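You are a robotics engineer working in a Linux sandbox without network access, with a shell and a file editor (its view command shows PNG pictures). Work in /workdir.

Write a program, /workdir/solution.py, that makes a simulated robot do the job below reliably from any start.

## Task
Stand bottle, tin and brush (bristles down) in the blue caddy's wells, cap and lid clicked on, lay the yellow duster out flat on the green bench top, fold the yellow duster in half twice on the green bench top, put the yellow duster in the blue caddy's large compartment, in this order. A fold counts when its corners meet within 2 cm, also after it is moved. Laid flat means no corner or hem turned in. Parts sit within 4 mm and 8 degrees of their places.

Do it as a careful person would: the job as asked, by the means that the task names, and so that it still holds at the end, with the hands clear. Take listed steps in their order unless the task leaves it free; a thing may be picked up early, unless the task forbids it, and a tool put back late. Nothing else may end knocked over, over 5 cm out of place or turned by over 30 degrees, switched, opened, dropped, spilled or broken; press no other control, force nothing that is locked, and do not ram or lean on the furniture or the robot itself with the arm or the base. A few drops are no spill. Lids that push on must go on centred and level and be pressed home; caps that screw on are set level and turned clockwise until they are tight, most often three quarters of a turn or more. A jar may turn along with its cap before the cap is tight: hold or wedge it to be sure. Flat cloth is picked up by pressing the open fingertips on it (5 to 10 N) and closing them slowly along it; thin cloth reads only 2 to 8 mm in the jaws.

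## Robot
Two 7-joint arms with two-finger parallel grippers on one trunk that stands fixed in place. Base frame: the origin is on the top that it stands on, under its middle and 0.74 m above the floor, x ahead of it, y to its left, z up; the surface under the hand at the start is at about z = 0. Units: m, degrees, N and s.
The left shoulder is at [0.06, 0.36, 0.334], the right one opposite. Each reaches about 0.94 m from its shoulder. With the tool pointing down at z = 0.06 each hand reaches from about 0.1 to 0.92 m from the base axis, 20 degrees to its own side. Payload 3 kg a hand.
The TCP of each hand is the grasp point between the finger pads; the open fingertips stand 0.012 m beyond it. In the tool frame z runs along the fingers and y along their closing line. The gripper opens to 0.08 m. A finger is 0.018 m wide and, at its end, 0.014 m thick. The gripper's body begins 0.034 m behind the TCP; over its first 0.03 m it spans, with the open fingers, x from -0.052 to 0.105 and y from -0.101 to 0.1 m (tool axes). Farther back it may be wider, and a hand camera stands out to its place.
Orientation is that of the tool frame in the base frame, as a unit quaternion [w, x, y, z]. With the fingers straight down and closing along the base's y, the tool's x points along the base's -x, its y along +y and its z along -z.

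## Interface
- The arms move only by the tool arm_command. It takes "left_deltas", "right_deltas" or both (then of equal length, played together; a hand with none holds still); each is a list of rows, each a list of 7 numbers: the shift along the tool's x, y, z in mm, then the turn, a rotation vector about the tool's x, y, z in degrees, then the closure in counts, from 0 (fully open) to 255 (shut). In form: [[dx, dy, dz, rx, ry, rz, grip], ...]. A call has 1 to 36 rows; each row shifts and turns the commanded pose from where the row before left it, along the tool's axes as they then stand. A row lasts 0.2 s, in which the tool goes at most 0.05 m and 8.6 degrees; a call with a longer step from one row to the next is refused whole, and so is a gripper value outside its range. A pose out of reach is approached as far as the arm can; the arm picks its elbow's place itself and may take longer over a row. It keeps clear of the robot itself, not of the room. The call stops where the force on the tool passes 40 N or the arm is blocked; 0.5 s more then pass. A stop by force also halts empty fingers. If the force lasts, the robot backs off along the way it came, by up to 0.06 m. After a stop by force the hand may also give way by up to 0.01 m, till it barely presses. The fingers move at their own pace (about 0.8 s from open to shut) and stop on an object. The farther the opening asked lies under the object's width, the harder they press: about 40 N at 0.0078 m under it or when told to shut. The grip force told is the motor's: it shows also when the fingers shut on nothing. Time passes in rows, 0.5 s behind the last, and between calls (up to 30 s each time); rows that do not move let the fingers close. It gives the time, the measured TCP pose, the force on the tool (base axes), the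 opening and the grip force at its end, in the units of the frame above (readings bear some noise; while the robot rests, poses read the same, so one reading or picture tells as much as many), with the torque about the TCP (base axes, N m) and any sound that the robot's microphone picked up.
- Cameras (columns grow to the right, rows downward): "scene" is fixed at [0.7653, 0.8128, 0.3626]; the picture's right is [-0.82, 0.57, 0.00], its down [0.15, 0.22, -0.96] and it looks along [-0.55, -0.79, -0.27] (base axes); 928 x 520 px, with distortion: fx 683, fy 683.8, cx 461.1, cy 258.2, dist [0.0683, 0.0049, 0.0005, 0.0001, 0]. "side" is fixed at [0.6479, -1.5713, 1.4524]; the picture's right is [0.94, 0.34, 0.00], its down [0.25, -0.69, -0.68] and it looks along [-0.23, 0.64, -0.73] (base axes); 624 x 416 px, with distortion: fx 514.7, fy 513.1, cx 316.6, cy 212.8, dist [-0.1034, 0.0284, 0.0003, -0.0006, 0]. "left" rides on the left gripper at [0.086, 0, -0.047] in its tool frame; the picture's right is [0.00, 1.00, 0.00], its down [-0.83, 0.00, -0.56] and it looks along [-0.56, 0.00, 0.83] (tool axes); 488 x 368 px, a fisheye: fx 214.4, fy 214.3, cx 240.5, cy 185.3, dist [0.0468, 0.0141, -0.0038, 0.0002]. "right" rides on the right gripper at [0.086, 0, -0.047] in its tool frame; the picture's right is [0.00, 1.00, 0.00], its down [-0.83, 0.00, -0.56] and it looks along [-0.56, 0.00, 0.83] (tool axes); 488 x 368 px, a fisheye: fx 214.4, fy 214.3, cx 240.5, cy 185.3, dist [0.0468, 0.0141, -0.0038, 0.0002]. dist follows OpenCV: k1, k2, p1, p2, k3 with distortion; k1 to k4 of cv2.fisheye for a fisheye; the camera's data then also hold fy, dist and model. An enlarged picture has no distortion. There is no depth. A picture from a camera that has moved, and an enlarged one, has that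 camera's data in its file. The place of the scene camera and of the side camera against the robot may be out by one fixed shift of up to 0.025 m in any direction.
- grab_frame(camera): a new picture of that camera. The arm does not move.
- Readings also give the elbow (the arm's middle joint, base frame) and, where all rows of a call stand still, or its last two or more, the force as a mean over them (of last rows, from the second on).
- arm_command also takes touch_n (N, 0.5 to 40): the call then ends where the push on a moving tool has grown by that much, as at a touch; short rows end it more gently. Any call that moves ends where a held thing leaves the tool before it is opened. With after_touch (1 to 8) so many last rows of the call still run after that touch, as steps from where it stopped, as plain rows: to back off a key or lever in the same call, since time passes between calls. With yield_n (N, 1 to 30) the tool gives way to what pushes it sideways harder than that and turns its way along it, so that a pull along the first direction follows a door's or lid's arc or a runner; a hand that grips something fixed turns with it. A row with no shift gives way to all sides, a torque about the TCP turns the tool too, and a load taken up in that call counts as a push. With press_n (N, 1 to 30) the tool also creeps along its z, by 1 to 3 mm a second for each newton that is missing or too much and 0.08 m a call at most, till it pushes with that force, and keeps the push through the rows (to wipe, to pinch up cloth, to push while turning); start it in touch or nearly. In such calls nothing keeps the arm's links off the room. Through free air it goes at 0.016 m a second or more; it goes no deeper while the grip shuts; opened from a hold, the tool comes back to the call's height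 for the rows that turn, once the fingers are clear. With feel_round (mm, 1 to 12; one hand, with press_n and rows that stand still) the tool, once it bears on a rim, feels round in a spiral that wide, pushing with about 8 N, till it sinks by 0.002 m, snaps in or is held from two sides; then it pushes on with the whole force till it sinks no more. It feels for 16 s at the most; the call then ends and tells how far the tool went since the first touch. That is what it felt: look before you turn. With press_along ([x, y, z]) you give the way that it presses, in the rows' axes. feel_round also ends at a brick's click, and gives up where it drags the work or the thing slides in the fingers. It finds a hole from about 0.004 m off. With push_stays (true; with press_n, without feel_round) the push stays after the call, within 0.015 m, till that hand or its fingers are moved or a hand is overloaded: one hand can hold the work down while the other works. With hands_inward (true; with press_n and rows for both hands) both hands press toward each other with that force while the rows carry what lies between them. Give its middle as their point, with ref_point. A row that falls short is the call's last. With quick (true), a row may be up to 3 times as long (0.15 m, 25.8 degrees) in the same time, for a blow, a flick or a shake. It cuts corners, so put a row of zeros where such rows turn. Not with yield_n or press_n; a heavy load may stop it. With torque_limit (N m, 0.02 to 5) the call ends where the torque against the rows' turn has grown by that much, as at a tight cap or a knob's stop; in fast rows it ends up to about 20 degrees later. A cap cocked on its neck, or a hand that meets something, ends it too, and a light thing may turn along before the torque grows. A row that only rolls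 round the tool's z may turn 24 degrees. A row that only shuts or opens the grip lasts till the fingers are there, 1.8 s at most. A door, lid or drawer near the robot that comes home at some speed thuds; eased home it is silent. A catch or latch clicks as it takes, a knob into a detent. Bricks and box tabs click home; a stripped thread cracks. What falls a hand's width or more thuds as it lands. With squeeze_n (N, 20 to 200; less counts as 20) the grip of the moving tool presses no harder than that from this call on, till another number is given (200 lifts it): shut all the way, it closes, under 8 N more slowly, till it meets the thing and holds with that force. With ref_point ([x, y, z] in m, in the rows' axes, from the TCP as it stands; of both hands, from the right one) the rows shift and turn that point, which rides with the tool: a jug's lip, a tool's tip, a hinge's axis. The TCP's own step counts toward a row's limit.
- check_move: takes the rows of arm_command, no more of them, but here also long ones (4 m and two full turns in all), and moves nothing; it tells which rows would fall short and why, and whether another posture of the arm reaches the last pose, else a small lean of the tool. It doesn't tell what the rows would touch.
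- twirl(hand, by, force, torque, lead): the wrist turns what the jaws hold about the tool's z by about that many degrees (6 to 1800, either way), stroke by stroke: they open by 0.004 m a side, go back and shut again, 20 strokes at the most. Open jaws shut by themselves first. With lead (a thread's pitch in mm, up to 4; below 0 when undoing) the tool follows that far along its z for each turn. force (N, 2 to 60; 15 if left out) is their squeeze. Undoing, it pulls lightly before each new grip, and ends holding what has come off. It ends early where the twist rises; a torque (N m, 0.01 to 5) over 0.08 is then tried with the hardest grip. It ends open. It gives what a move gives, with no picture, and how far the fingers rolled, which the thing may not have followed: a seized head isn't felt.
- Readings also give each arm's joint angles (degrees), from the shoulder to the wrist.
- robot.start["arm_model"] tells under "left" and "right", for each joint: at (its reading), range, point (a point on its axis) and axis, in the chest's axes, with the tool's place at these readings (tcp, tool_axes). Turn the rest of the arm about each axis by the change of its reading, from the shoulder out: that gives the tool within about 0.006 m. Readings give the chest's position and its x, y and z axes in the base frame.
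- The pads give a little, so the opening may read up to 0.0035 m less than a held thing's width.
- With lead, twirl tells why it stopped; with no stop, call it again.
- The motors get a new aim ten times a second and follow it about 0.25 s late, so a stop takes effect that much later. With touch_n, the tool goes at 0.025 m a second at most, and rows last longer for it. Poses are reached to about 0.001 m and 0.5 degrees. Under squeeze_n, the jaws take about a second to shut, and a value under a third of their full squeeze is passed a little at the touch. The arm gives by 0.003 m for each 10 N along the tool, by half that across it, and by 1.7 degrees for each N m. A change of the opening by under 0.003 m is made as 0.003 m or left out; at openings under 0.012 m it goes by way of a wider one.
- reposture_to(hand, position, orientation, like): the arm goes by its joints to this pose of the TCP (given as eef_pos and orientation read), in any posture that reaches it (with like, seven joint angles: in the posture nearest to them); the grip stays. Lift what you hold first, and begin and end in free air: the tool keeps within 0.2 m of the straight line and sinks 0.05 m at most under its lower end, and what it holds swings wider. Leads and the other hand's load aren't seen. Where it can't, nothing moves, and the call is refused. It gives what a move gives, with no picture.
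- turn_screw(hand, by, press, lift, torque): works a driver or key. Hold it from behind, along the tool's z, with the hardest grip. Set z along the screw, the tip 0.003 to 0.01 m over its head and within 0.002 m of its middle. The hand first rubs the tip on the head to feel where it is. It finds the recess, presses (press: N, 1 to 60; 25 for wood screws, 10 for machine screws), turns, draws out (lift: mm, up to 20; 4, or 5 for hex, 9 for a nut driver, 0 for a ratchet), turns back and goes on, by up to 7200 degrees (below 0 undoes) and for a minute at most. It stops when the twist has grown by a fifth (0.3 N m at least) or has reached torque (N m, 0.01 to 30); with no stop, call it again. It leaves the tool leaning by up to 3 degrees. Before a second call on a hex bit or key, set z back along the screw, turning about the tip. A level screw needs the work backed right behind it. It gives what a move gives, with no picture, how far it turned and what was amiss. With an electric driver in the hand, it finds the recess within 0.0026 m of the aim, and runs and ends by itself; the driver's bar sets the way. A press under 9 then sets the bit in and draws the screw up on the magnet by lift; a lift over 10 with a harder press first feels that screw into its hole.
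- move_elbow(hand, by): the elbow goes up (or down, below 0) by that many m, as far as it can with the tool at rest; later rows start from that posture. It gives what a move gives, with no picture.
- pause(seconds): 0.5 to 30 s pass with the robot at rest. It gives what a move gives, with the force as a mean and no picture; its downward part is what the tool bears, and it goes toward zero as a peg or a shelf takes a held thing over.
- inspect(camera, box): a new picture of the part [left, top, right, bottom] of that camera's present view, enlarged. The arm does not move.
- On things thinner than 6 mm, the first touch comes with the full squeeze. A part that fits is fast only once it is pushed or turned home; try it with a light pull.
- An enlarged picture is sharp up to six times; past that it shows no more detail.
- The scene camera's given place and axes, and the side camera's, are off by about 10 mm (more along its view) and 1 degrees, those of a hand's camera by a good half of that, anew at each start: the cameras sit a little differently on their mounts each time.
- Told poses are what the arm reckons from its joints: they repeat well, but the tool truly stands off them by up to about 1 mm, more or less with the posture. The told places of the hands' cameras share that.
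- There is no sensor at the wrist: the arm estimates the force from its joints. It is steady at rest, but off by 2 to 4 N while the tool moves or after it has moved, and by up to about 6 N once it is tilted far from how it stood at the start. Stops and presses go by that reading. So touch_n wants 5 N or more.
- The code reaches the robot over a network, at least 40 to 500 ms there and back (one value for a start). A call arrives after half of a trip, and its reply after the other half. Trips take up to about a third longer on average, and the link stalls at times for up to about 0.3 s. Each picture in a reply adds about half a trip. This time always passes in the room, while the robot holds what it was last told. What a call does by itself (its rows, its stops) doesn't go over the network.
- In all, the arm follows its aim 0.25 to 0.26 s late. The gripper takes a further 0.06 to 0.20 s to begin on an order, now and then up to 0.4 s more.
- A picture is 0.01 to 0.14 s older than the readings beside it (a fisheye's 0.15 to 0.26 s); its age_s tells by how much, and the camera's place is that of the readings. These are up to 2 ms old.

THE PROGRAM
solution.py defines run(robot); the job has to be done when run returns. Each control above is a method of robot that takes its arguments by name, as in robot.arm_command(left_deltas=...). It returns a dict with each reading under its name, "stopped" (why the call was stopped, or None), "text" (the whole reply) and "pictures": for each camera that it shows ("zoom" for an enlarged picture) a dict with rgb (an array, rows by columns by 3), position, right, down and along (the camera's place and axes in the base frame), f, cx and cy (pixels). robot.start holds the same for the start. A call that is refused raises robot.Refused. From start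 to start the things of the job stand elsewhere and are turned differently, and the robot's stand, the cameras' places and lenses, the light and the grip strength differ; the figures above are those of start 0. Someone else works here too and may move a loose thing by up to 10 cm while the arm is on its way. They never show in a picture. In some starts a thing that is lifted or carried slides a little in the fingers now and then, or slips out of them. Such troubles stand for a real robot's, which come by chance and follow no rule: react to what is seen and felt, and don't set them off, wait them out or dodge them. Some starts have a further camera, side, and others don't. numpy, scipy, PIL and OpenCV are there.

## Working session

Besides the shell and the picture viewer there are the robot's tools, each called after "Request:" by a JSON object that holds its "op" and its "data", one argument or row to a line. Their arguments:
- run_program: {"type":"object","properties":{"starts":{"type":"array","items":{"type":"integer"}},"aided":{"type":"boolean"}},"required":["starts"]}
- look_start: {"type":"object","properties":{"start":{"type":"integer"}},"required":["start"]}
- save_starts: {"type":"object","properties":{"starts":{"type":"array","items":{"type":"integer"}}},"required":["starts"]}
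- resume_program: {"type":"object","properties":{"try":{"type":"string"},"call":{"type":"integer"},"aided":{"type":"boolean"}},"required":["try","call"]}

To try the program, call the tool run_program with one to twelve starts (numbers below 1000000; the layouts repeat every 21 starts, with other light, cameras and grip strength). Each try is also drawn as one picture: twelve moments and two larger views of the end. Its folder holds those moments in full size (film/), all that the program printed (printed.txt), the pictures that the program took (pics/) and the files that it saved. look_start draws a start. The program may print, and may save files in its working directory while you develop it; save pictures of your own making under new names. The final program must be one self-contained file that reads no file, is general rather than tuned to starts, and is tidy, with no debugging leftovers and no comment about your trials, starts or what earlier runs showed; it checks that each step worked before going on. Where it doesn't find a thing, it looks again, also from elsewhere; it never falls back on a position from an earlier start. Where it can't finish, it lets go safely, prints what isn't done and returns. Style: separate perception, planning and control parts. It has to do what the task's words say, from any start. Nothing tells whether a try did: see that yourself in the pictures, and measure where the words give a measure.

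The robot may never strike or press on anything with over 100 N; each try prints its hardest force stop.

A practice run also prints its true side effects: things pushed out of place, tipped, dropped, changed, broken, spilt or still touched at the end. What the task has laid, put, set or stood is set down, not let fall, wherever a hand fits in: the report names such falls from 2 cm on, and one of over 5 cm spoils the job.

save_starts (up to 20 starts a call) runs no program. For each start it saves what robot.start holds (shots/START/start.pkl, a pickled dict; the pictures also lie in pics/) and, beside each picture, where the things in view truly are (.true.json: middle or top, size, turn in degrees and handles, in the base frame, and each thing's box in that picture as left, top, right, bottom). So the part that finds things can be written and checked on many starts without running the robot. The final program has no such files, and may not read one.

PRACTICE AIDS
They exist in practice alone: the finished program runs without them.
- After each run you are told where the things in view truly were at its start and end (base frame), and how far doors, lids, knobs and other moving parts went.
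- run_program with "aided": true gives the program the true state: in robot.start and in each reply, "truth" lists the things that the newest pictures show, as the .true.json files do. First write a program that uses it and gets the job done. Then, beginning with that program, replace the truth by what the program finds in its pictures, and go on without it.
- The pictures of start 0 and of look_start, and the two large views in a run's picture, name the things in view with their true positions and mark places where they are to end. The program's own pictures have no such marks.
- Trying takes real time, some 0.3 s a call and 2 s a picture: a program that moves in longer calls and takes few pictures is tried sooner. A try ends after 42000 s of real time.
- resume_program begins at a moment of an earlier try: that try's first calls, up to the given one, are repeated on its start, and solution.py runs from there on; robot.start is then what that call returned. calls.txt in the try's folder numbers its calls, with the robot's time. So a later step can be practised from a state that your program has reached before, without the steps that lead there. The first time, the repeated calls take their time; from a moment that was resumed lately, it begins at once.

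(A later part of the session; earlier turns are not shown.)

```bash
cd /workdir && cat src/c_plan.py
```

```text
# ======================================================================================
# Planning
# ======================================================================================

def underside(x, y, z, step=0.006):
    """Points that fill a level rectangle."""
    xs, ys = (np.linspace(*span, int((span[1] - span[0]) / step) + 2) for span in (x, y))
    return np.array([(a, b, z) for a in xs for b in ys])


HAND_BODY = np.vstack([underside((-0.026, 0.026), (-0.101, 0.101), -0.036),
                       underside((-0.033, 0.033), (-0.101, 0.101), -0.075, 0.02),
                       underside((-0.052, -0.026), (-0.02, 0.02), -0.034),
                       underside((-0.052, -0.05), (-0.02, 0.02), -0.07),
                       underside((0.072, 0.105), (-0.014, 0.014), -0.036),
                       underside((-0.05, 0.05), (-0.05, 0.05), -0.13, 0.025)])
FINGER = np.vstack([underside((-0.009, 0.009), (0.0, 0.014), 0.012), underside((-0.011, 0.011), (0.014, 0.026), -0.02)])


def hand_points(pose):
    finger = FINGER + [0, pose.gap / 2, 0]
    return pose.point + np.vstack([HAND_BODY, finger, finger * [1, -1, 1]]) @ pose.axes.T


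class Relief:
    """A height map of the things on the bench, each grown sideways by a margin."""
    CELL = 0.002
    CORNER = np.array([BENCH[0] - 0.2, BENCH[2] - 0.2])

    def __init__(self, solids, margin):
        self.heights = np.zeros((600, 800), np.float32)
        levels = [(z, points[points[:, 2] > z - 0.002]) for points in solids for z in np.unique(points[:, 2].round(3))]
        for z, points in sorted(levels, key=lambda level: level[0]):
            outline = cv2.convexHull(self.cells(points).astype(np.int32))
            cv2.fillConvexPoly(self.heights, outline, float(z))
            cv2.polylines(self.heights, [outline], True, float(z), int(2 * margin / self.CELL) + 1)

    def cells(self, points):
        return np.clip(np.round((points[:, :2] - self.CORNER) / self.CELL).astype(int), 0, (799, 599))

    def room(self, points):
        """By how much points could sink before one of them meets something."""
        column, row = self.cells(points).T
        return (points[:, 2] - self.heights[row, column]).min()


class Scene:
    """What was last seen on the bench."""

    def __init__(self, shoulders):
        self.shoulders, self.shoulder = shoulders, shoulders['right']
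        self.columns = [(point[:2], 0.07) for point in shoulders.values()] + [(np.zeros(2), 0.05)]
        self.caddy, self.duster, self.parts = None, None, {}

    def relief(self, margin, without=None):
        solids = [place.carry(PARTS[name].hull) for name, place in self.parts.items() if name != without]
        solids += [self.caddy.carry(corners(*CADDY_HALF, CADDY_RIM))]
        solids += [] if self.duster is None else [self.duster]
        return Relief(solids, margin)

    def camera_is_clear(self, pose):
        """Whether the hand's camera keeps off the arms' bases and the post between them."""
        camera = (pose.point + pose.axes @ (0.09, 0, -0.05))[:2]
        return all(length(camera - middle) > radius + 0.02 for middle, radius in self.columns)

    def crowding(self, point, hand):
        """By how much a hand is too near to the robot's own parts, or to the bench's edge."""
        gaps = [length(hand[::4, :2] - middle).min() - radius - 0.015 for middle, radius in self.columns]
        gaps += [length((point - self.shoulder)[:2]) - 0.31, 0.0 if on_bench(point, 0.05) else -0.05]
        return -sum(min(gap, 0.0) for gap in gaps)

    def easy_yaw(self, point):
        """The middle of the right hand's range of yaw at a point."""
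        return wrap(bearing(point - self.shoulder), 60) + 45


Hold = namedtuple('Hold', 'shift axes')     # a held part's frame in the hand's


def hold_of(pose, place):
    return Hold((place.point - pose.point) @ pose.axes, pose.axes.T @ place.axes)


def held_points(name, hold, pose):
    return pose.point + (hold.shift + PARTS[name].hull @ hold.axes.T) @ pose.axes.T


def grasps(name, scene):
    """Poses that take a standing part without touching its neighbours, the easiest first."""
    part, place = PARTS[name], scene.parts[name]
    relief, easy = scene.relief(0.003, name), scene.easy_yaw(place.point)
    yaws = [easy + turn_by for turn_by in (0, -25, 25, -55, 55, -85, 85, -115, -150)]
    if name == 'brush':
        yaws = sorted((wrap(place.yaw + flip, easy) for flip in (0, 180)), key=lambda yaw: abs(yaw - easy))
    for yaw in yaws:
        for pitch in (-15, -21, 0):
            pose = Pose(place.u, place.v, place.z + part.grip, yaw, pitch, 0, part.width + 0.016)
            if relief.room(hand_points(pose)) > 0.0 and scene.camera_is_clear(pose):
                yield pose


def settings(name, scene, grasp, target):
    """Poses that stand a part, taken at `grasp`, at a target; those with the least turning first."""
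    part, easy = PARTS[name], scene.easy_yaw(target.point)
    if name == 'brush':
        yaws = [wrap(grasp.yaw - scene.parts[name].yaw + target.yaw + flip, easy) for flip in (0, 180)]
    else:
        yaws = [grasp.yaw] + [wrap(target.yaw + yaw, easy) for yaw in range(0, 360, 15)]
    poses = [grasp.but(u=target.u, v=target.v, z=target.z + part.grip, yaw=yaw, gap=part.width + 0.012)
             for yaw in yaws if abs(yaw - easy) < 140]
    relief = scene.relief(0.006, name)
    return sorted(poses, key=lambda pose: abs(pose.yaw - grasp.yaw)
                  - 1e5 * min(0.0, relief.room(hand_points(pose)[:len(HAND_BODY)]) - 0.009))


def carry_route(name, scene, hold, start, end):
    """The route that carries a part lowest over the bench while the arm keeps well off the robot."""
    relief = scene.relief(0.012, name)
    side = np.cross(UP, unit((end.point - start.point) * [1, 1, 0]))
    share = np.linspace(0, 1, int(length(end.point - start.point) / 0.03) + 4)
    swerves = np.linspace(-0.18, 0.18, 25)
    bends = 6 * (swerves[:, None] - swerves) ** 2 + (np.abs(swerves[:, None] - swerves) > 0.035)
    totals, stations, choices = np.where(np.abs(swerves) < 1e-6, 0.0, 1e3), [], []
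    for done in share:
        pose = start.but(u=0.0, v=0.0, z=0.0, yaw=np.interp(done, (0.2, 0.95), (start.yaw, end.yaw)), gap=0.0)
        hand = hand_points(pose.but(gap=PARTS[name].width))
        load = np.vstack([hand, held_points(name, hold, pose)])
        points = (start.point + done * (end.point - start.point) + np.outer(swerves, side)) * [1, 1, 0]
        needs = np.array([0.014 - relief.room(load + point) for point in points])
        costs = needs + [4 * scene.crowding(point, hand + point) for point in points]
        stations.append([pose.but(u=u, v=v, z=z) for (u, v, _), z in zip(points, needs)])
        choices.append((totals + bends).argmin(axis=1))
        totals = costs + ((totals + bends).min(axis=1) if done else totals)
    lane, route = len(swerves) // 2, []
    for station, choice in zip(stations[::-1], choices[::-1]):
        route.insert(0, station[lane])
        lane = choice[lane]
    needs = np.array([pose.z for pose in route])
    needs[[0, -1]] = np.maximum(needs[[0, -1]], (start.z, end.z))
    apart = np.abs(np.arange(len(needs))[:, None] - np.arange(len(needs)))
    heights = (needs - 0.015 * np.maximum(apart - 1, 0)).max(axis=1)
    return [pose.but(z=z) for pose, z in zip(route, heights)] + [end.but(gap=0.0)]


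def free_spots(scene, near, name):
    """Bare spots of the bench with room for the hand all round, the nearest first."""
    relief = scene.relief(0.004, name)
    spots = [np.array([u, v, 0.0]) for u in np.arange(0.1, 0.8, 0.03) for v in np.arange(-0.05, 0.38, 0.03)]
    free = [spot for spot in spots if length((spot - scene.shoulder)[:2]) > 0.33
            and relief.room(spot + lathe((0.02, 0.001), (0.06, 0.001), (0.09, 0.03), (0.125, 0.03))) > 0]
    return sorted(free, key=lambda spot: length(spot - near))


# ---- the duster

# A way to lay held cloth down.  end: where the hands' middle ends;  way: the bearing that they lead it along
# profile: from the hang on, how far short of the end they are, and how high;  lean: how far the fingers point back
Lay = namedtuple('Lay', 'end way profile lean')

WHOLE = ((0.29, 0.33), (0.28, 0.285), (0.235, 0.225), (0.10, 0.08), (0.037, 0.025), (0.0, 0.0165))
HALVED = ((0.19, 0.175), (0.18, 0.14), (0.13, 0.105), (0.03, 0.035), (0.0, 0.027))
QUARTERED = ((0.17, 0.17), (0.16, 0.13), (0.11, 0.09), (0.03, 0.046), (0.0, 0.040))
OVER_WALL = ((0.17, 0.185), (0.15, 0.15), (0.10, 0.125), (0.02, 0.055), (0.0, 0.044))
Lays = namedtuple('Lays', 'spot spreads first_fold second_fold stowing')
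TOWARD_LEFT = heading(135)


def plan_lays(caddy):
    """Where the duster is laid at each step: on clear bench beside the caddy, in both hands' reach."""
    spot = np.array([np.clip(caddy.carry(corners(*CADDY_HALF, 0))[:, 0].min() - 0.19, 0.24, 0.32), 0.26])
    inside = caddy.carry([COMPARTMENT[0] + 0.062, COMPARTMENT[1] - 0.002, 0])[:2]
    return Lays(spot, (Lay(spot + (0, 0.135), 90, WHOLE, 0), Lay(spot - (0, 0.13), -90, WHOLE, 0)),
                Lay(spot + (0, 0.125), 90, HALVED, 25), Lay(spot + (0.08, 0.03), 0, QUARTERED, 38),
                Lay(inside, caddy.yaw, OVER_WALL, 38))


def tip_drop(pitch):
    """How far the fingertips reach below the grasp point."""
    return 0.012 * np.cos(np.radians(pitch)) + 0.009 * abs(np.sin(np.radians(pitch)))


def wrist_bend(pose, shoulder):
    """About how far the wrist is bent at a pose on the bench.  A straight wrist misreads forces."""
    away, lean = (pose.point - shoulder)[:2], np.degrees(pose.axes[:2, 2])
    return np.hypot(max(112 * (length(away) - 0.35) - 1.4 * lean @ unit(away), 0), lean @ left_of(unit(away)))


def hands_are_clear(poses):
    return len(poses) < 2 or cKDTree(hand_points(poses['left'])).query(hand_points(poses['right']))[0].min() > 0.010


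def share_out(scene, *poses, hands=('right', 'left')):
    """Gives each pose to the hand on its side, leaning so that the wrists are bent and the hands
    keep apart, with the fingertips just off the cloth.  None if the hands would meet."""
    leans = []
    for hand, pose in zip(hands, sorted(poses, key=lambda pose: pose.point[:2] @ TOWARD_LEFT)):
        yaw = wrap(pose.yaw, 135 if hand == 'right' else -45)
        options = [pose.but(z=pose.z + tip_drop(pitch), yaw=yaw, pitch=pitch) for pitch in (0, 5, -5, 10, -10, 15, -15)]
        leans.append([(abs(option.pitch - 1) + 4 * max(0, 15 - wrist_bend(option, scene.shoulders[hand])), option)
                      for option in options])
    choices = sorted(product(*leans), key=lambda choice: sum(cost for cost, _ in choice))
    return next(filter(hands_are_clear, (dict(zip(hands, [pose for _, pose in choice])) for choice in choices)), None)


def pinch_at(point, facing, gap, z=0.004):
    """A pinch whose jaws close across the direction that the back of the hand faces."""
    return Pose(point[0], point[1], z, bearing(facing), 0.0, 0.0, gap)


def tip_pinch(tip, toward, inset):
    """A square corner is taken by the hem that leads toward the other hand, a narrow tip across its width."""
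    if tip.angle < 75:
        inward = unit(tip.legs.sum(axis=0))
        return pinch_at(tip.point + 0.015 * inward, inward, 0.06)
    hem, other = sorted(tip.legs, key=lambda leg: -leg @ toward)
    hem = unit(toward) if inset > 0.02 else hem
    inward = left_of(hem) * np.sign(left_of(hem) @ other)
    return pinch_at(tip.point + inset * hem + 0.012 * inward, hem, 0.05)


def spreading_grips(scene, outline):
    """Pinches to hang the duster from, each with the spacing for the hang: first the two ends of a
    straight hem, then two tips that stick out of the heap, and last any one part that sticks out."""
    middle, options = middle_of(outline), []
    for a, b in combinations(find_tips(outline), 2):
        span = b.point - a.point
        in_line = min((a.legs @ unit(span)).max(), -(b.legs @ unit(span)).min()) > 0.95
        flaw = abs(a.angle - 90) + abs(b.angle - 90)
        if in_line and flaw < 30 and 0.85 < length(span) / DUSTER_SIDE < 1.05:
            options.append((flaw + 0.4 * abs(wrap(bearing(span), 0, 180)), a, b, 0.04, None))
        elif 0.1 < length(span) < 1.05 * DUSTER_SIDE:
            cost = sum(500 - 1000 * length(tip.point - middle) + 2 * max(0, tip.angle - 92) for tip in (a, b))
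            options.append((cost, a, b, 0.013, 0.25))
    for _, a, b, inset, spacing in sorted(options, key=lambda option: option[0]):
        grips = share_out(scene, tip_pinch(a, b.point - a.point, inset), tip_pinch(b, a.point - b.point, inset))
        if grips:
            yield grips, spacing
    for point in (outline[np.argmax(length(outline - middle))], outline[np.argmax(outline[:, 0])]):
        inward = unit(middle - point)
        yield share_out(scene, pinch_at(point + 0.02 * inward, inward, 0.06)), 0.0


def is_spread(quad):
    """Whether the duster lies open, though a hem may stand up or a corner be turned in."""
    return quad.sides.min() > 0.88 * DUSTER_SIDE and quad.dent < 0.03


def is_flat(quad):
    return quad.sides.min() > 0.967 * DUSTER_SIDE and quad.dent < 0.007


def skew(quad):
    """By how much the first diagonal is longer than the second."""
    return length(quad.corners[2] - quad.corners[0]) - length(quad.corners[3] - quad.corners[1])


def corner_strokes(scene, quad, strokes):
    """For each hand, where its shut fingertips rest on one of the given corners, and that corner's stroke."""
    plan = {}
    for corner, stroke in strokes.items():
        outward = unit(quad.corners[corner] - quad.corners[corner - 2])
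        hand, facing = ('left', (1, 0)) if outward[0] < 0 else ('right', (-1, 0))
        tip = pinch_at(quad.corners[corner] - 0.035 * outward, facing, 0.0)
        plan[hand] = share_out(scene, tip, hands=[hand])[hand], stroke
    return plan


def smoothing_strokes(scene, quad, way):
    """Strokes that draw the duster away from the hem that it was led by, so that this hem lies down."""
    trailing = np.argsort(quad.corners @ heading(way))[:2]
    return corner_strokes(scene, quad, {corner: -0.035 * heading(way) for corner in trailing})


def squaring_strokes(scene, quad):
    """Strokes that stretch the shorter diagonal."""
    stretch = 0.001 + 0.45 * abs(skew(quad))
    return corner_strokes(scene, quad, {corner: stretch * unit(quad.corners[corner] - quad.corners[corner - 2])
                                        for corner in ((1, 3) if skew(quad) > 0 else (0, 2))})


def crease_grips(scene, quad, side, insets, gap, z):
    """Pinches at the middles of a side and of its opposite, which hang the cloth folded in half."""
    a, b = ((quad.corners[i % 4] + quad.corners[(i + 1) % 4]) / 2 for i in (side, side + 2))
    along = unit(b - a)
    return share_out(scene, pinch_at(a + insets[0] * along, along, gap, z), pinch_at(b - insets[1] * along, -along, gap, z))


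def bundle_grip(scene, quad):
    """A pinch on the second crease of the twice folded duster."""
    along = unit(quad.corners[2] - quad.corners[1])
    return share_out(scene, pinch_at(quad.corners[1] + 0.058 * along + 0.010 * left_of(along), along, 0.04, 0.008))


def laying_paths(scene, held, spacing, lay):
    """The hands' paths up to the hang, and from there down to where the cloth lies."""
    across = wrap(lay.way + 90, 135, 180)
    points = np.array([held[hand].point[:2] for hand in held])
    span = held['left'].point - held['right'].point if len(held) == 2 else np.zeros(2)
    before = np.array([*points.mean(axis=0), wrap(bearing(span), 135), length(span[:2])])
    after = np.array([*(lay.end - lay.profile[0][0] * heading(lay.way)), across,
                      before[3] + 0.003 if spacing is None else spacing])
    up, down = {}, {}
    for hand, pose in held.items():
        side, yaw = (0.5, across - 180) if hand == 'left' else (-0.5, across)
        pitch, roll = pose.pitch, lay.lean * np.sin(np.radians(lay.way - yaw))
        if lay.profile is WHOLE:
            last = pinch_at(lay.end + side * after[3] * heading(across), heading(yaw), 0.0)
            pitch = share_out(scene, last, hands=[hand])[hand].pitch
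        up[hand] = [pose.but(z=0.06)]
        for done in (0.25, 0.5, 0.75, 1.0):
            u, v, angle, apart = before + done * (after - before)
            up[hand].append(Pose(*(np.array([u, v]) + side * apart * heading(angle)),
                                 np.interp(done, (0, 0.5), (0.06, lay.profile[0][1])), pose.yaw + done * (yaw - pose.yaw),
                                 *[np.interp(done, (0.25, 1), ends) for ends in ((pose.pitch, pitch), (0, roll))], 0.0))
        down[hand] = [up[hand][-1].shifted(*(lay.profile[0][0] - short) * heading(lay.way)).but(z=z)
                      for short, z in lay.profile[1:]]
    return up, down
```

```bash
cd /workdir && cat src/d_control.py
```

```text
# ======================================================================================
# Control
# ======================================================================================

ROW_TIME = 0.2
Pace = namedtuple('Pace', 'speed spin quick')        # m/s, degrees/s, whether rows are quick ones
FAST, BRISK = Pace(0.40, 90, True), Pace(0.23, 41, False)
STEADY, GENTLE, SLOW = Pace(0.14, 41, False), Pace(0.10, 30, False), Pace(0.025, 10, False)


class Arms:
    """Moves the hands through lists of poses and keeps the newest readings."""

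    def __init__(self, robot):
        self.robot = robot
        self.state = robot.start
        self.model = robot.start['arm_model']
        self.chest = np.array(robot.start['chest position'])
        self.aim = {hand: Pose(0, 0, 0, 45, gap=self.gap(hand)) for hand in HANDS}
        self.sounds = ''

    def gap(self, hand):
        return self.state[hand + '_finger_gap']

    def force(self, hand):
        return TO_BENCH @ self.state[hand + '_contact_force']

    def shoulder(self, hand):
        return TO_BENCH @ (self.chest + self.model[hand]['point'][0])

    def elbow_is_up(self, hand):
        return self.state[hand + '_elbow'][2] > 0.58

    def pose(self, hand):
        w, x, y, z = self.state[hand + '_orientation']
        axes = TO_BENCH @ Rotation.from_quat([x, y, z, w]).as_matrix() @ FINGERS_DOWN
        yaw, roll, pitch = Rotation.from_matrix(axes).as_euler('ZXY', degrees=True)
        aim = self.aim[hand]
        return Pose(*TO_BENCH @ self.state[hand + '_eef_pos'], wrap(yaw, aim.yaw), pitch, -roll, aim.gap)

    def rows(self, paths, pace):
        """Rows that lead each hand through its poses, the hands reaching them together."""
        paths = {hand: np.array([self.pose(hand), *(path if isinstance(path, list) else [path])])
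                 for hand, path in paths.items()}
        spans = np.array([np.diff(path, axis=0) for path in paths.values()])
        times = np.maximum(length(spans[..., :3]) / pace.speed, np.abs(spans[..., 3:6]).sum(axis=-1) / pace.spin)
        counts = np.maximum(np.ceil(times.max(axis=0) / ROW_TIME - 1e-6), 1).astype(int)
        rows = {hand: [] for hand in paths}
        for hand, path in paths.items():
            for start, end, count in zip(path, path[1:], counts):
                poses = [Pose(*values) for values in np.linspace(start, end, count + 1)]
                for a, b in zip(poses, poses[1:]):
                    shift = 1000 * (b.point - a.point) @ a.axes
                    spin = Rotation.from_matrix(a.axes.T @ b.axes).as_rotvec(degrees=True)
                    rows[hand].append(np.round([*shift, *spin, 255 * np.clip(1 - end[6] / 0.08, 0, 1)], 4).tolist())
        return rows

    def play(self, rows, **options):
        """Plays rows; False if they were cut short."""
        for first in range(0, len(next(iter(rows.values()))), 36):
            self.note(self.robot.arm_command(**{hand + '_deltas': rows[hand][first:first + 36] for hand in rows},
                                             **options))
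            if self.state['stopped'] or any('out of reach' in key for key in self.state):
                return False
        return True

    def note(self, reply):
        self.state = reply
        self.sounds += str(reply.get('heard', ''))

    def move(self, paths, pace=BRISK, rest=0, **options):
        """Leads hands through poses and lets them rest for so many rows; False if stopped."""
        rows = self.rows(paths, pace)
        for hand, path in paths.items():
            rows[hand] += [[0, 0, 0, 0, 0, 0, rows[hand][-1][6]]] * rest
            self.aim[hand] = path[-1] if isinstance(path, list) else path
        return self.play(rows, **(dict(quick=True) if pace.quick else {}), **options)

    def can_move(self, paths):
        rows = self.rows(paths, Pace(0.5, 100, True))
        reply = self.robot.check_move(**{hand + '_deltas': rows[hand][:36] for hand in rows})
        return 'fall short' not in reply['text']

    def grip(self, hand, gap):
        self.move({hand: self.pose(hand).but(gap=gap)})

    def press(self, hand, force, rows, **options):
        """Presses straight down, however the hand leans."""
        pose = self.pose(hand)
        return self.move({hand: pose}, rest=rows - 1, press_n=force, press_along=(-UP @ pose.axes).tolist(), **options)

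    def pinch(self, hands, force):
        """Presses the open fingertips on cloth and closes them along it.  False if a hand got nothing."""
        paths = {}
        for hand in hands:
            pose = self.pose(hand)
            gaps = np.linspace(pose.gap, 0.015, int(max(self.aim[hand].gap for hand in hands) / 0.01) + 1)
            paths[hand] = [pose] * 3 + [pose.but(gap=gap).shifted(0.0003 * (i % 2)) for i, gap in enumerate(gaps)][1:]
        return (self.move(paths, press_n=force)
                and self.move({hand: self.pose(hand).but(gap=0.0).shifted(dz=0.001) for hand in hands})
                and self.hold_cloth(hands))

    def hold_cloth(self, hands):
        return all(self.gap(hand) > 0.0008 for hand in hands)

    def swing(self, hand, pose, joints):
        """Goes to a pose by the joints, into the posture nearest to the given one."""
        x, y, z, w = Rotation.from_matrix(TO_BENCH.T @ pose.axes).as_quat()
        try:
            self.note(self.robot.reposture_to(hand=hand, position=(pose.point @ TO_BENCH).tolist(),
                                              orientation=[w, x, y, z], like=[float(q) for q in joints]))
        except self.robot.Refused:
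            return False
        self.aim[hand] = pose.but(gap=self.aim[hand].gap)
        return not self.state['stopped']

    def swing_out(self, hand, pose, elbow=30):
        """Goes to a pose with the elbow swung outward, away from the post between the arms."""
        side = 1 if hand == 'right' else -1
        toward = bearing(pose.point - self.shoulder(hand))
        wrist = side * (toward - pose.yaw) + 0.4 * elbow
        return self.swing(hand, pose, [side * (toward - 45) - elbow, 20, elbow, 130, -0.7 * elbow, 40, wrist])


class Eye:
    """The right hand's camera."""

    def __init__(self, robot, arms):
        self.robot, self.arms = robot, arms
        self.mount, self.cast = np.zeros(6), np.zeros(2)
        self.lens = Picture(robot.start['pictures']['right'], self.mount)
        pose = arms.pose('right')
        self.offset, self.attitude = (self.lens.origin - pose.point) @ pose.axes, pose.axes.T @ self.lens.axes

    def over(self, u, v, z, yaw, pitch=20.0):
        """The hand's pose that puts the camera at a point."""
        return Pose(*(np.array([u, v, z]) - Pose(0, 0, 0, yaw, pitch).axes @ self.offset), yaw, pitch)

    def look(self):
        return Picture(self.robot.grab_frame(camera='right')['pictures']['right'], self.mount, self.cast)

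    def zoom(self, point, radius):
        """An enlarged picture of a ball about a point."""
        pose = self.arms.pose('right')
        self.lens.told_origin, self.lens.told_axes = pose.point + pose.axes @ self.offset, pose.axes @ self.attitude
        self.lens.remount(self.mount)
        size = np.array(self.lens.rgb.shape[1::-1])
        half = np.clip(np.arctan(radius / length(point - self.lens.origin)) * self.lens.focal[0], 30, 150)
        middle = np.clip(self.lens.project(np.array(point)), half, size - half)
        box = [int(x) for x in (*(middle - half), *(middle + half))]
        return Picture(self.robot.inspect(camera='right', box=box)['pictures']['zoom'], self.mount, self.cast)
```

```bash
cd /workdir && cat src/e_job.py && cat dev/hook.py dev/clothhook.py dev/x35.py dev/x34.py dev/see.sh dev/build.sh
```

```text
# ======================================================================================
# The job
# ======================================================================================

class Stuck(Exception):
    """A step that can't be finished."""


class Station:
    """The robot at its bench: finds things and keeps track of them."""
    PARKED = Pose(-0.125, 0.75, 0.293, 0, 5), (45, -40, -70, 135, -45, 70, -45)
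    LOOKOUTS = ((0.40, 0.20, 0.42, 100), (0.12, 0.20, 0.36, 150), (0.62, 0.10, 0.42, 60), (0.50, -0.10, 0.42, 20))

    def __init__(self, robot):
        self.arms = Arms(robot)
        self.eye = Eye(robot, self.arms)
        self.scene = Scene({hand: self.arms.shoulder(hand) for hand in HANDS})

    @property
    def here(self):
        return self.arms.pose('right')

    def go(self, path, pace=BRISK, **options):
        return self.arms.move({'right': path}, pace, **options)

    def rise(self, z=0.16):
        return self.here.z > z - 0.01 or self.go(self.here.but(z=z), FAST)

    def travel(self, pose):
        """Takes the empty right hand to a pose in free air."""
        self.rise()
        path = [pose.but(z=max(pose.z, 0.16)), pose]
        return self.go(path, FAST, rest=1) or (self.arms.swing_out('right', path[0]) and self.go(pose, rest=1))

    def stage(self, point, anew=False):
        """Puts the hand short of a point, in an easy posture and with the point in the camera's view."""
        yaw = self.scene.easy_yaw(point)
        u, v = point[:2] - (0.12 if point[0] < 0.15 else 0.0) * heading(yaw)
        self.rise()
        if anew or length(self.here.point[:2] - (u, v)) > 0.2:
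            self.arms.swing_out('right', Pose(u, max(v, 0.2) if u < 0.15 else v, 0.17, yaw, -15), 35)

    def lookouts(self):
        for lookout in self.LOOKOUTS:
            if self.travel(self.eye.over(*lookout)):
                yield self.eye.look()

    def get_ready(self):
        """Clears the left arm away, finds the caddy and calibrates the hand's camera on it."""
        self.arms.swing('left', *self.PARKED)
        for overview in self.lookouts():
            self.eye.cast = overview.cast = bench_tint(overview)
            caddy = find_caddy(overview)
            if caddy is None:
                continue
            well, pictures = seat_of('tin', caddy).point + 0.016 * UP, [overview]
            for turn_by in (-90, 0, 90):
                self.travel(Pose(well[0], well[1], 0.16, self.scene.easy_yaw(well) + turn_by, -8))
                pictures += [self.eye.look(), self.eye.zoom(well, 0.11)]
            self.eye.mount, self.scene.caddy, misfit = calibrate(pictures, caddy)
            if misfit < 0.0005:
                self.scene.parts = see_parts(overview, PARTS, self.scene.caddy)
                self.note_heap(overview)
                return
        raise Stuck('the caddy was not found')

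    def note_heap(self, picture):
        outline = duster_outline(picture, 0.01)
        if outline is not None:
            middle = middle_of(outline)
            self.scene.duster = np.vstack([np.insert(middle + share * (outline - middle), 2, z, axis=1)
                                           for share, z in ((1.0, 0.03), (0.7, 0.07))])

    def update_caddy(self, picture):
        """Follows the caddy in a picture; False if it is no longer about where it was."""
        caddy = track_caddy(picture, self.scene.caddy)
        if caddy is None:
            rough = find_caddy(picture)
            caddy = rough and track_caddy(picture, rough)
        if caddy is not None:
            for name, place in self.scene.parts.items():
                if in_caddy(place.point, self.scene.caddy):
                    point = caddy.carry((place.point - self.scene.caddy.point) @ self.scene.caddy.axes)
                    self.scene.parts[name] = Place(*point, place.yaw + caddy.yaw - self.scene.caddy.yaw, *place[4:])
            self.scene.caddy = caddy
        return caddy is not None

    def see(self, name, picture):
        """Notes a part's place from a picture; False if it doesn't show."""
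        seen = see_parts(picture, [name], self.scene.caddy)
        self.scene.parts.update(seen)
        return bool(seen)

    def search(self, name):
        """Looks for a part, first from where the hand is and then all over the bench."""
        if self.see(name, self.eye.look()):
            return
        for picture in self.lookouts():
            self.update_caddy(picture)
            if self.see(name, picture):
                return
        raise Stuck(f'the {name} was not found')


class Packer:
    """Stands the parts in the caddy and clicks the cap and the lid on."""

    def __init__(self, station):
        self.station, self.arms, self.eye, self.scene = station, station.arms, station.eye, station.scene
        self.go = station.go

    def pack(self, name):
        for _ in range(6):
            if name not in self.scene.parts:
                self.station.search(name)
            grasp = self.approach(name)
            if grasp and self.pick(name, grasp) and self.seat(name, grasp) and self.is_seated(name):
                return
        raise Stuck(f'the {name} could not be put in its place')

    def hover(self, name, grasp):
        top = self.scene.parts[name].carry(PARTS[name].hull)[:, 2].max()
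        return grasp.but(z=top + 0.045)

    def approach(self, name):
        """Brings the hand over a part and sights it from there.  Returns the grasp, or None."""
        for attempt in range(3):
            self.station.stage(self.scene.parts[name].point, anew=attempt == 1)
            self.station.see(name, self.eye.look())
            grasp = next((grasp for grasp in islice(grasps(name, self.scene), 6 * (attempt + 1)) if self.arms.can_move(
                {'right': [grasp.but(z=0.15), self.hover(name, grasp), grasp]})), None)
            if grasp is None:
                continue
            hover = self.hover(name, grasp)
            self.go([hover.but(z=max(hover.z + 0.02, 0.12)), hover], rest=1)
            if not self.station.see(name, self.eye.zoom(grasp.point - 0.01 * UP, 0.07)):
                break
            place = self.scene.parts[name]
            if place.upright and length((place.point - grasp.point)[:2]) < 0.02:
                yaw = wrap(place.yaw, grasp.yaw, 180) if name == 'brush' else grasp.yaw
                return grasp.but(u=place.u, v=place.v, z=place.z + PARTS[name].grip, yaw=yaw)
        del self.scene.parts[name]
        self.station.rise()
        return None

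    def holds(self, name):
        return -0.005 < self.arms.gap('right') - PARTS[name].width < 0.003

    def pick(self, name, grasp):
        shut = grasp.but(gap=0.0)
        if (self.go([grasp.but(z=self.station.here.z), grasp], STEADY)
                and self.go([shut, shut.shifted(dz=0.012)], STEADY) and self.holds(name)):
            return True
        return self.let_go(name)

    def let_go(self, name, lost=True):
        """Opens the jaws and lifts the hand clear."""
        here = self.station.here.but(gap=min(0.08, PARTS[name].width + 0.012))
        self.go([here, here.but(z=max(here.z + 0.06, 0.16))], rest=1)
        if lost:
            self.scene.parts.pop(name, None)
        return False

    def carry(self, name, grasp, target, height):
        """Carries the held part until its foot is at a height over a target.  Returns the pose that sets it there."""
        hold = hold_of(grasp, self.scene.parts[name])
        options = settings(name, self.scene, grasp, target)[:3]
        for lift in (0.0, 0.04, 0.1):
            for setting in options:
                above = setting.shifted(dz=height - target.z)
                route = carry_route(name, self.scene, hold, self.station.here, above)
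                route = [pose.shifted(dz=lift) for pose in route[:-1]] + route[-1:]
                if self.arms.can_move({'right': route + [setting]}):
                    return setting if self.go(route, STEADY, rest=1) and self.holds(name) else None
        return None

    def seat(self, name, grasp):
        """Carries the held part to its seat, puts it in and lets go."""
        part = PARTS[name]
        setting = self.carry(name, grasp, seat_of(name, self.scene.caddy), part.mouth + 0.022)
        for nudge in (0.0, 0.0025, -0.0025):
            if setting is None or not self.holds(name):
                return self.let_go(name)
            before = seat_of(name, self.scene.caddy)
            self.station.update_caddy(self.eye.look())
            seat = seat_of(name, self.scene.caddy)
            setting = setting.but(u=seat.u, v=seat.v, yaw=setting.yaw + seat.yaw - before.yaw, gap=0.0)
            aim = setting.shifted(*nudge * heading(setting.yaw))
            self.arms.sounds = ''
            self.go([aim.but(z=self.station.here.z), aim.shifted(dz=part.mouth - part.seat + 0.008)], STEADY)
            self.go(aim.shifted(dz=-0.004), SLOW, touch_n=8)
            if part.host:
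                for force in (15, 28):
                    if 'snap' not in self.arms.sounds and self.station.here.z < aim.z + 0.014:
                        self.arms.press('right', force, 5)
            if self.station.here.z < aim.z + 0.009:
                self.scene.parts[name] = seat
                self.let_go(name, lost=False)
                return True
            self.go(aim.shifted(dz=part.mouth - part.seat + 0.022), rest=1)
        return self.put_by(name, grasp)

    def put_by(self, name, grasp):
        """Stands the held part on the bare bench, to be taken afresh."""
        spot = free_spots(self.scene, self.station.here.point, name)[0]
        setting = self.carry(name, grasp, Place(*spot, self.scene.caddy.yaw), 0.012)
        if setting:
            self.go(setting.but(gap=0.0).shifted(dz=-0.004), SLOW, touch_n=6)
        return self.let_go(name)

    def is_seated(self, name):
        self.station.update_caddy(self.eye.look())
        seat = seat_of(name, self.scene.caddy)
        del self.scene.parts[name]
        if not (self.station.see(name, self.eye.zoom(seat.point + 0.03 * UP, 0.07))
                or self.station.see(name, self.eye.look())):
            return False
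        return self.scene.parts[name].upright and length(self.scene.parts[name].point - seat.point) < 0.004


# ---- development hook
import os, time, pickle, builtins, traceback
np.set_printoptions(precision=4,suppress=True,linewidth=220)
_log=None; _t0=time.time()
def log(*a):
    global _log
    if _log is None: _log=open('log.txt','w')
    _log.write(' '.join(str(x) for x in a)+'\n'); _log.flush()
TN={'bottle':'spray bottle','cap':'teal cap','tin':'polish tin','lid':'red lid','brush':'grille brush','caddy':'blue caddy','duster':'yellow duster'}
class Spy:
    def __init__(s,r):
        s.r=r; s.Refused=r.Refused; s.start=r.start; s.n=0; s.truth={}; s.told={}; s.k=int(os.getcwd().split('start')[-1]); s.keep(r.start)
    def keep(s,o):
        for t in o.get('truth',[]): s.truth[t['name']]=t
        for n,tn in TN.items():
            t=s.truth.get(tn)
            if not t: continue
            if n=='duster': d='%s open %s %s'%(np.round(np.array(t['own_corners'])@TO_BENCH.T,3).tolist(),t.get('lies_open'),t.get('top_z'))
            else: d='%s yaw %s tilt %s'%(np.round(TO_BENCH@t['centre'],4),t['yaw'],t['tilt'])
            if s.told.get(n)!=d: log('      T',n,d); s.told[n]=d
    def at(s,n): return TO_BENCH@s.truth[TN[n]]['centre']
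    def __getattr__(s,name):
        f=getattr(s.r,name)
        def call(**kw):
            try: o=f(**kw)
            except s.Refused as e: log('  REFUSED',name,str(e)[:200]); raise
            s.n+=1
            if name in('grab_frame','inspect'): log('  #%d %s'%(s.n,name))
            elif name=='check_move': log('  #%d check'%s.n,o['text'][:130].replace('\n',' ') if 'fall short' in o['text'] else 'ok')
            else:
                for h in('left','right'):
                    if h+'_deltas' in kw or kw.get('hand')==h:
                        w,x,y,z=o[h+'_orientation']; e=Rotation.from_matrix(TO_BENCH@Rotation.from_quat([x,y,z,w]).as_matrix()@FINGERS_DOWN).as_euler('ZXY',degrees=True)[[0,2,1]]*[1,1,-1]
                        log('  #%d t%.1f w%d %s%s'%(s.n,o['t'],time.time()-_t0,'swing ' if 'hand' in kw else '',h[0]),np.round(TO_BENCH@o[h+'_eef_pos'],4),np.round(e,1),'F',np.round(TO_BENCH@o[h+'_contact_force'],0),'gap',o[h+'_finger_gap'],'gf',round(o[h+'_grasp_force']),'q',np.round(o[h+'_joint angles']).astype(int))
                if o.get('stopped'): log('     STOP',o['stopped'][:100])
                for k in o:
                    if not k.startswith(('left_','right_','chest')) and k not in('t','text','stopped','truth','pictures') and 'allow a turn' not in k and 'stop' not in k: log('     *',k[:50],':',str(o[k])[:110])
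            s.keep(o)
            return o
        return call
def fmt(x):
    if isinstance(x,(float,np.floating)): return '%.4f'%x
    if isinstance(x,np.ndarray): return str(np.round(x,4)).replace('\n','') if x.size<=16 else '<%s>'%(x.shape,)
    if isinstance(x,(tuple,list)): return '('+', '.join(fmt(y) for y in x[:9])+')'
    if isinstance(x,dict): return '{'+', '.join('%s:%s'%(k,fmt(v)) for k,v in x.items())+'}'
    if isinstance(x,(str,int,bool,np.bool_)) or x is None: return str(x)
    return '.'
def trace(owner,*names,enter=False):
    for n in names:
        f=owner[n] if isinstance(owner,dict) else getattr(owner,n)
        def g(*a,_f=f,_n=n,**k):
            if enter: log('>>',_n,fmt(a)[:200])
            r=_f(*a,**k); log('<<' if enter else '   =',_n,'' if enter else [x for x in a if isinstance(x,str)],fmt(r)[:420]); return r
        if isinstance(owner,dict): owner[n]=g
        else: setattr(owner,n,g)
def scene_zoom(r,p,half):
    c=r.start['pictures']['scene']; d=np.array(p)@TO_BENCH-c['position']; x=c['cx']+c['f']*(d@c['right'])/(d@c['along']); y=c['cy']+c['f']*(d@c['down'])/(d@c['along'])
    k=half/length(d)*c['f']; H,W=c['rgb'].shape[:2]
    try: r.inspect(camera='scene',box=[int(max(0,x-k)),int(max(0,y-k*.7)),int(min(W,x+k)),int(min(H,y+k*.7))])
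    except r.Refused: pass
def pairs(r):
    t=r.truth.get(TN['duster'])
    if not t: return
    C=np.array(t['own_corners'])@TO_BENCH.T; d=lambda i,j,n:round(1000*length((C[i]-C[j])[:n]))
    log('   PAIRS',' '.join('%d%d:%d/%d'%(i,j,d(i,j,2),d(i,j,3)) for i in range(4) for j in range(i+1,4)),'open',t.get('lies_open'))
def cloth_hooks(r,side=True):
    G=globals(); look=Folder.look
    def look2(s,*a,**k):
        q=look(s,*a,**k)
        if side: scene_zoom(r,[*middle_of(s.outline),.01],length(s.outline-middle_of(s.outline)).max()*1.1)
        pairs(r)
        if q: log('   QUAD',q.corners.round(3).tolist(),'sides',(1000*q.sides).round(),'dent',round(1000*q.dent),'skew',round(1000*skew(q)))
        return q
    Folder.look=look2
    lp=G['laying_paths']; mv=Arms.move; ups=[]; downs=[]
    def lp2(*a):
        o=lp(*a); ups.append(o[0]); downs.append(o[1]); return o
    G['laying_paths']=lp2
    def mv2(s,paths,*a,**k):
        o=mv(s,paths,*a,**k)
        if side and ups and paths is ups[-1]:
            p=np.mean([x[-1].point for x in paths.values()],axis=0); scene_zoom(r,p*[1,1,.55],p[2]*.9+.03)
        if side and ups and paths is downs[-1]:
            p=np.mean([x[-1].point for x in paths.values()],axis=0); scene_zoom(r,(p+np.mean([x[0].point for x in paths.values()],axis=0))*[.5,.5,0]+[0,0,.02],.16)
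        return o
    Arms.move=mv2
    trace(Folder,'spread','slide','fold_once','fold_again','shift_bundle',enter=True); trace(Folder,'take','reach')
def station_for(robot):
    "a station for a fresh or a resumed run"
    r=Spy(robot); f='/workdir/my/station%d.pkl'%r.k
    if 'arm_model' in robot.start and robot.start['t']<0.01:
        st=Station(r); st.get_ready(); pickle.dump((st.eye.mount,st.eye.cast,tuple(st.scene.caddy),{k:v for k,v in robot.start.items() if k!='truth'}),open(f,'wb'))
    else:
        mount,cast,caddy,r.start=pickle.load(open(f,'rb')); st=Station(r); st.eye.mount,st.eye.cast,st.scene.caddy=mount,cast,Place(*caddy)
        st.arms.state=robot.start if 'left_eef_pos' in robot.start else r.pause(seconds=.5)
        for h,y in(('left',-45),('right',135)): st.arms.aim[h]=Pose(0,0,0,y,gap=0 if st.arms.state[h+'_grasp_force']>5 else st.arms.gap(h))
    return r,st
def close_to(A,gaps,force,lead=0):
    "gaps: {hand:[...]} equal length"
    P={h:A.pose(h) for h in gaps}
    return A.move({h:[P[h]]*lead+[P[h].but(gap=g).shifted(0.0003*(i%2)) for i,g in enumerate(gs)] for h,gs in gaps.items()},press_n=force)
def hang(f,r,z=.17):
    A=f.arms; A.move({h:A.pose(h).but(z=z) for h in HANDS},STEADY,rest=2); f.eye.zoom(A.pose('right').point-[0,0,.04],.1)
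def sweep_pinch(A,hands,inward,force,step=.007):
    "close with the inner finger staying put"
    P={h:A.pose(h) for h in hands}; g0=max(p.gap for p in P.values()); gs=np.linspace(g0,.014,int((g0-.014)/step)+2)[1:]
    ok=A.move({h:[p]*3+[p.shifted(*(g0-g)/2*inward).but(gap=g) for g in gs] for h,p in P.items()},press_n=force)
    return ok and A.move({h:A.pose(h).but(gap=0.0).shifted(*.004*inward,0.0005) for h in hands})
def run(robot):
    try:
        r,st=station_for(robot); cloth_hooks(r,False); f=Folder(st); A=f.arms
        q=f.look(.004,f.lays.spot+(0,.05)); C=q.corners
        along=unit(C[1]-C[0]+C[2]-C[3]); ac=left_of(along)
        a,b=C[0]+.032*ac,C[3]-.012*ac; ta,tb=C[1]+.032*ac,C[2]-.012*ac
        g=share_out(f.scene,pinch_at(a+.0125*along,ac,.055,.005),pinch_at(b+.0125*along,-ac,.055,.005)); log(fmt(g))
        A.move(f.approach(g),FAST,rest=1); A.move(g,GENTLE)
        sweep_pinch(A,HANDS,along,10); f.eye.zoom(A.pose('right').point,.05)
        P={h:A.pose(h) for h in HANDS}; T={'right':ta-.035*along,'left':tb-.035*along}
        arc=[(.02,.03),(.11,.06),(.29,.095),(.5,.112),(.72,.095),(.9,.055),(1,.023)]
        path={h:[p.shifted(*s*(T[h]-p.point[:2])).but(z=z+p.z-.015) for s,z in arc] for h,p in P.items()}
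        A.move({h:p[:4] for h,p in path.items()},GENTLE); scene_zoom(r,[.34,.32,.05],.17)
        A.move({h:p[4:6] for h,p in path.items()},GENTLE); f.eye.look()
        A.move({h:p[6:] for h,p in path.items()},GENTLE); scene_zoom(r,[.39,.32,.02],.13); f.eye.zoom(A.pose('right').point,.08)
        P={h:A.pose(h) for h in HANDS}
        A.move({h:[p.shifted(*g/2*along).but(gap=g) for g in (.015,.03,.045,.06)] for h,p in P.items()},GENTLE); f.eye.zoom(A.pose('right').point,.08)
        A.move({h:A.pose(h).but(z=.07) for h in HANDS},GENTLE); f.eye.zoom(A.pose('right').point-[0,0,.05],.08)
        q=f.look(.009); scene_zoom(r,[.39,.32,.01],.13)
    except Exception: log(traceback.format_exc()); print('crash')
def run(robot):
    try:
        r,st=station_for(robot); cloth_hooks(r,False); f=Folder(st); A=f.arms
        q=f.look(.004,f.lays.spot+(0,.05))
        g=crease_grips(f.scene,q,0,(0.017,0.014),0.066,0.005)
        A.move(f.approach(g),FAST,rest=1); A.move(g,GENTLE); hem=g['right'].point
        L=np.arange(.066,.014,-.0035); z=lambda: f.eye.zoom(hem,.045)
        close_to(A,{'left':L[1:5],'right':[.066]*4},12,3); z()
        close_to(A,{'left':L[5:8],'right':L[1:4]},12); z()
        close_to(A,{'left':L[9:15:2],'right':L[5:11:2]},12); z()
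        close_to(A,{'left':[.015]*3,'right':[L[11],L[13],.015]},12); z()
        A.move({h:A.pose(h).but(gap=0.0).shifted(dz=0.001) for h in HANDS}); z()
        hang(f,r)
    except Exception: log(traceback.format_exc()); print('crash')
#!/bin/bash
# see.sh RUN [h cols]: log + montage of zooms
cd /workdir; date; bash dev/cl.sh $1 | sed -e 's/ F \[[^]]*\]//; s/ w[0-9]* / /' | grep -v "^>>\|^<<\| = " | cut -c1-140; python3 dev/mont.py my/m1.png ${2:-400} ${3:-3} $(ls runs/$1/pics/*zoom.png)
#!/bin/bash
# usage: build.sh [extra files]  -> solution.py
cd /workdir; cat src/*.py "$@" > solution.py; python3 -m py_compile solution.py && wc -l solution.py
```

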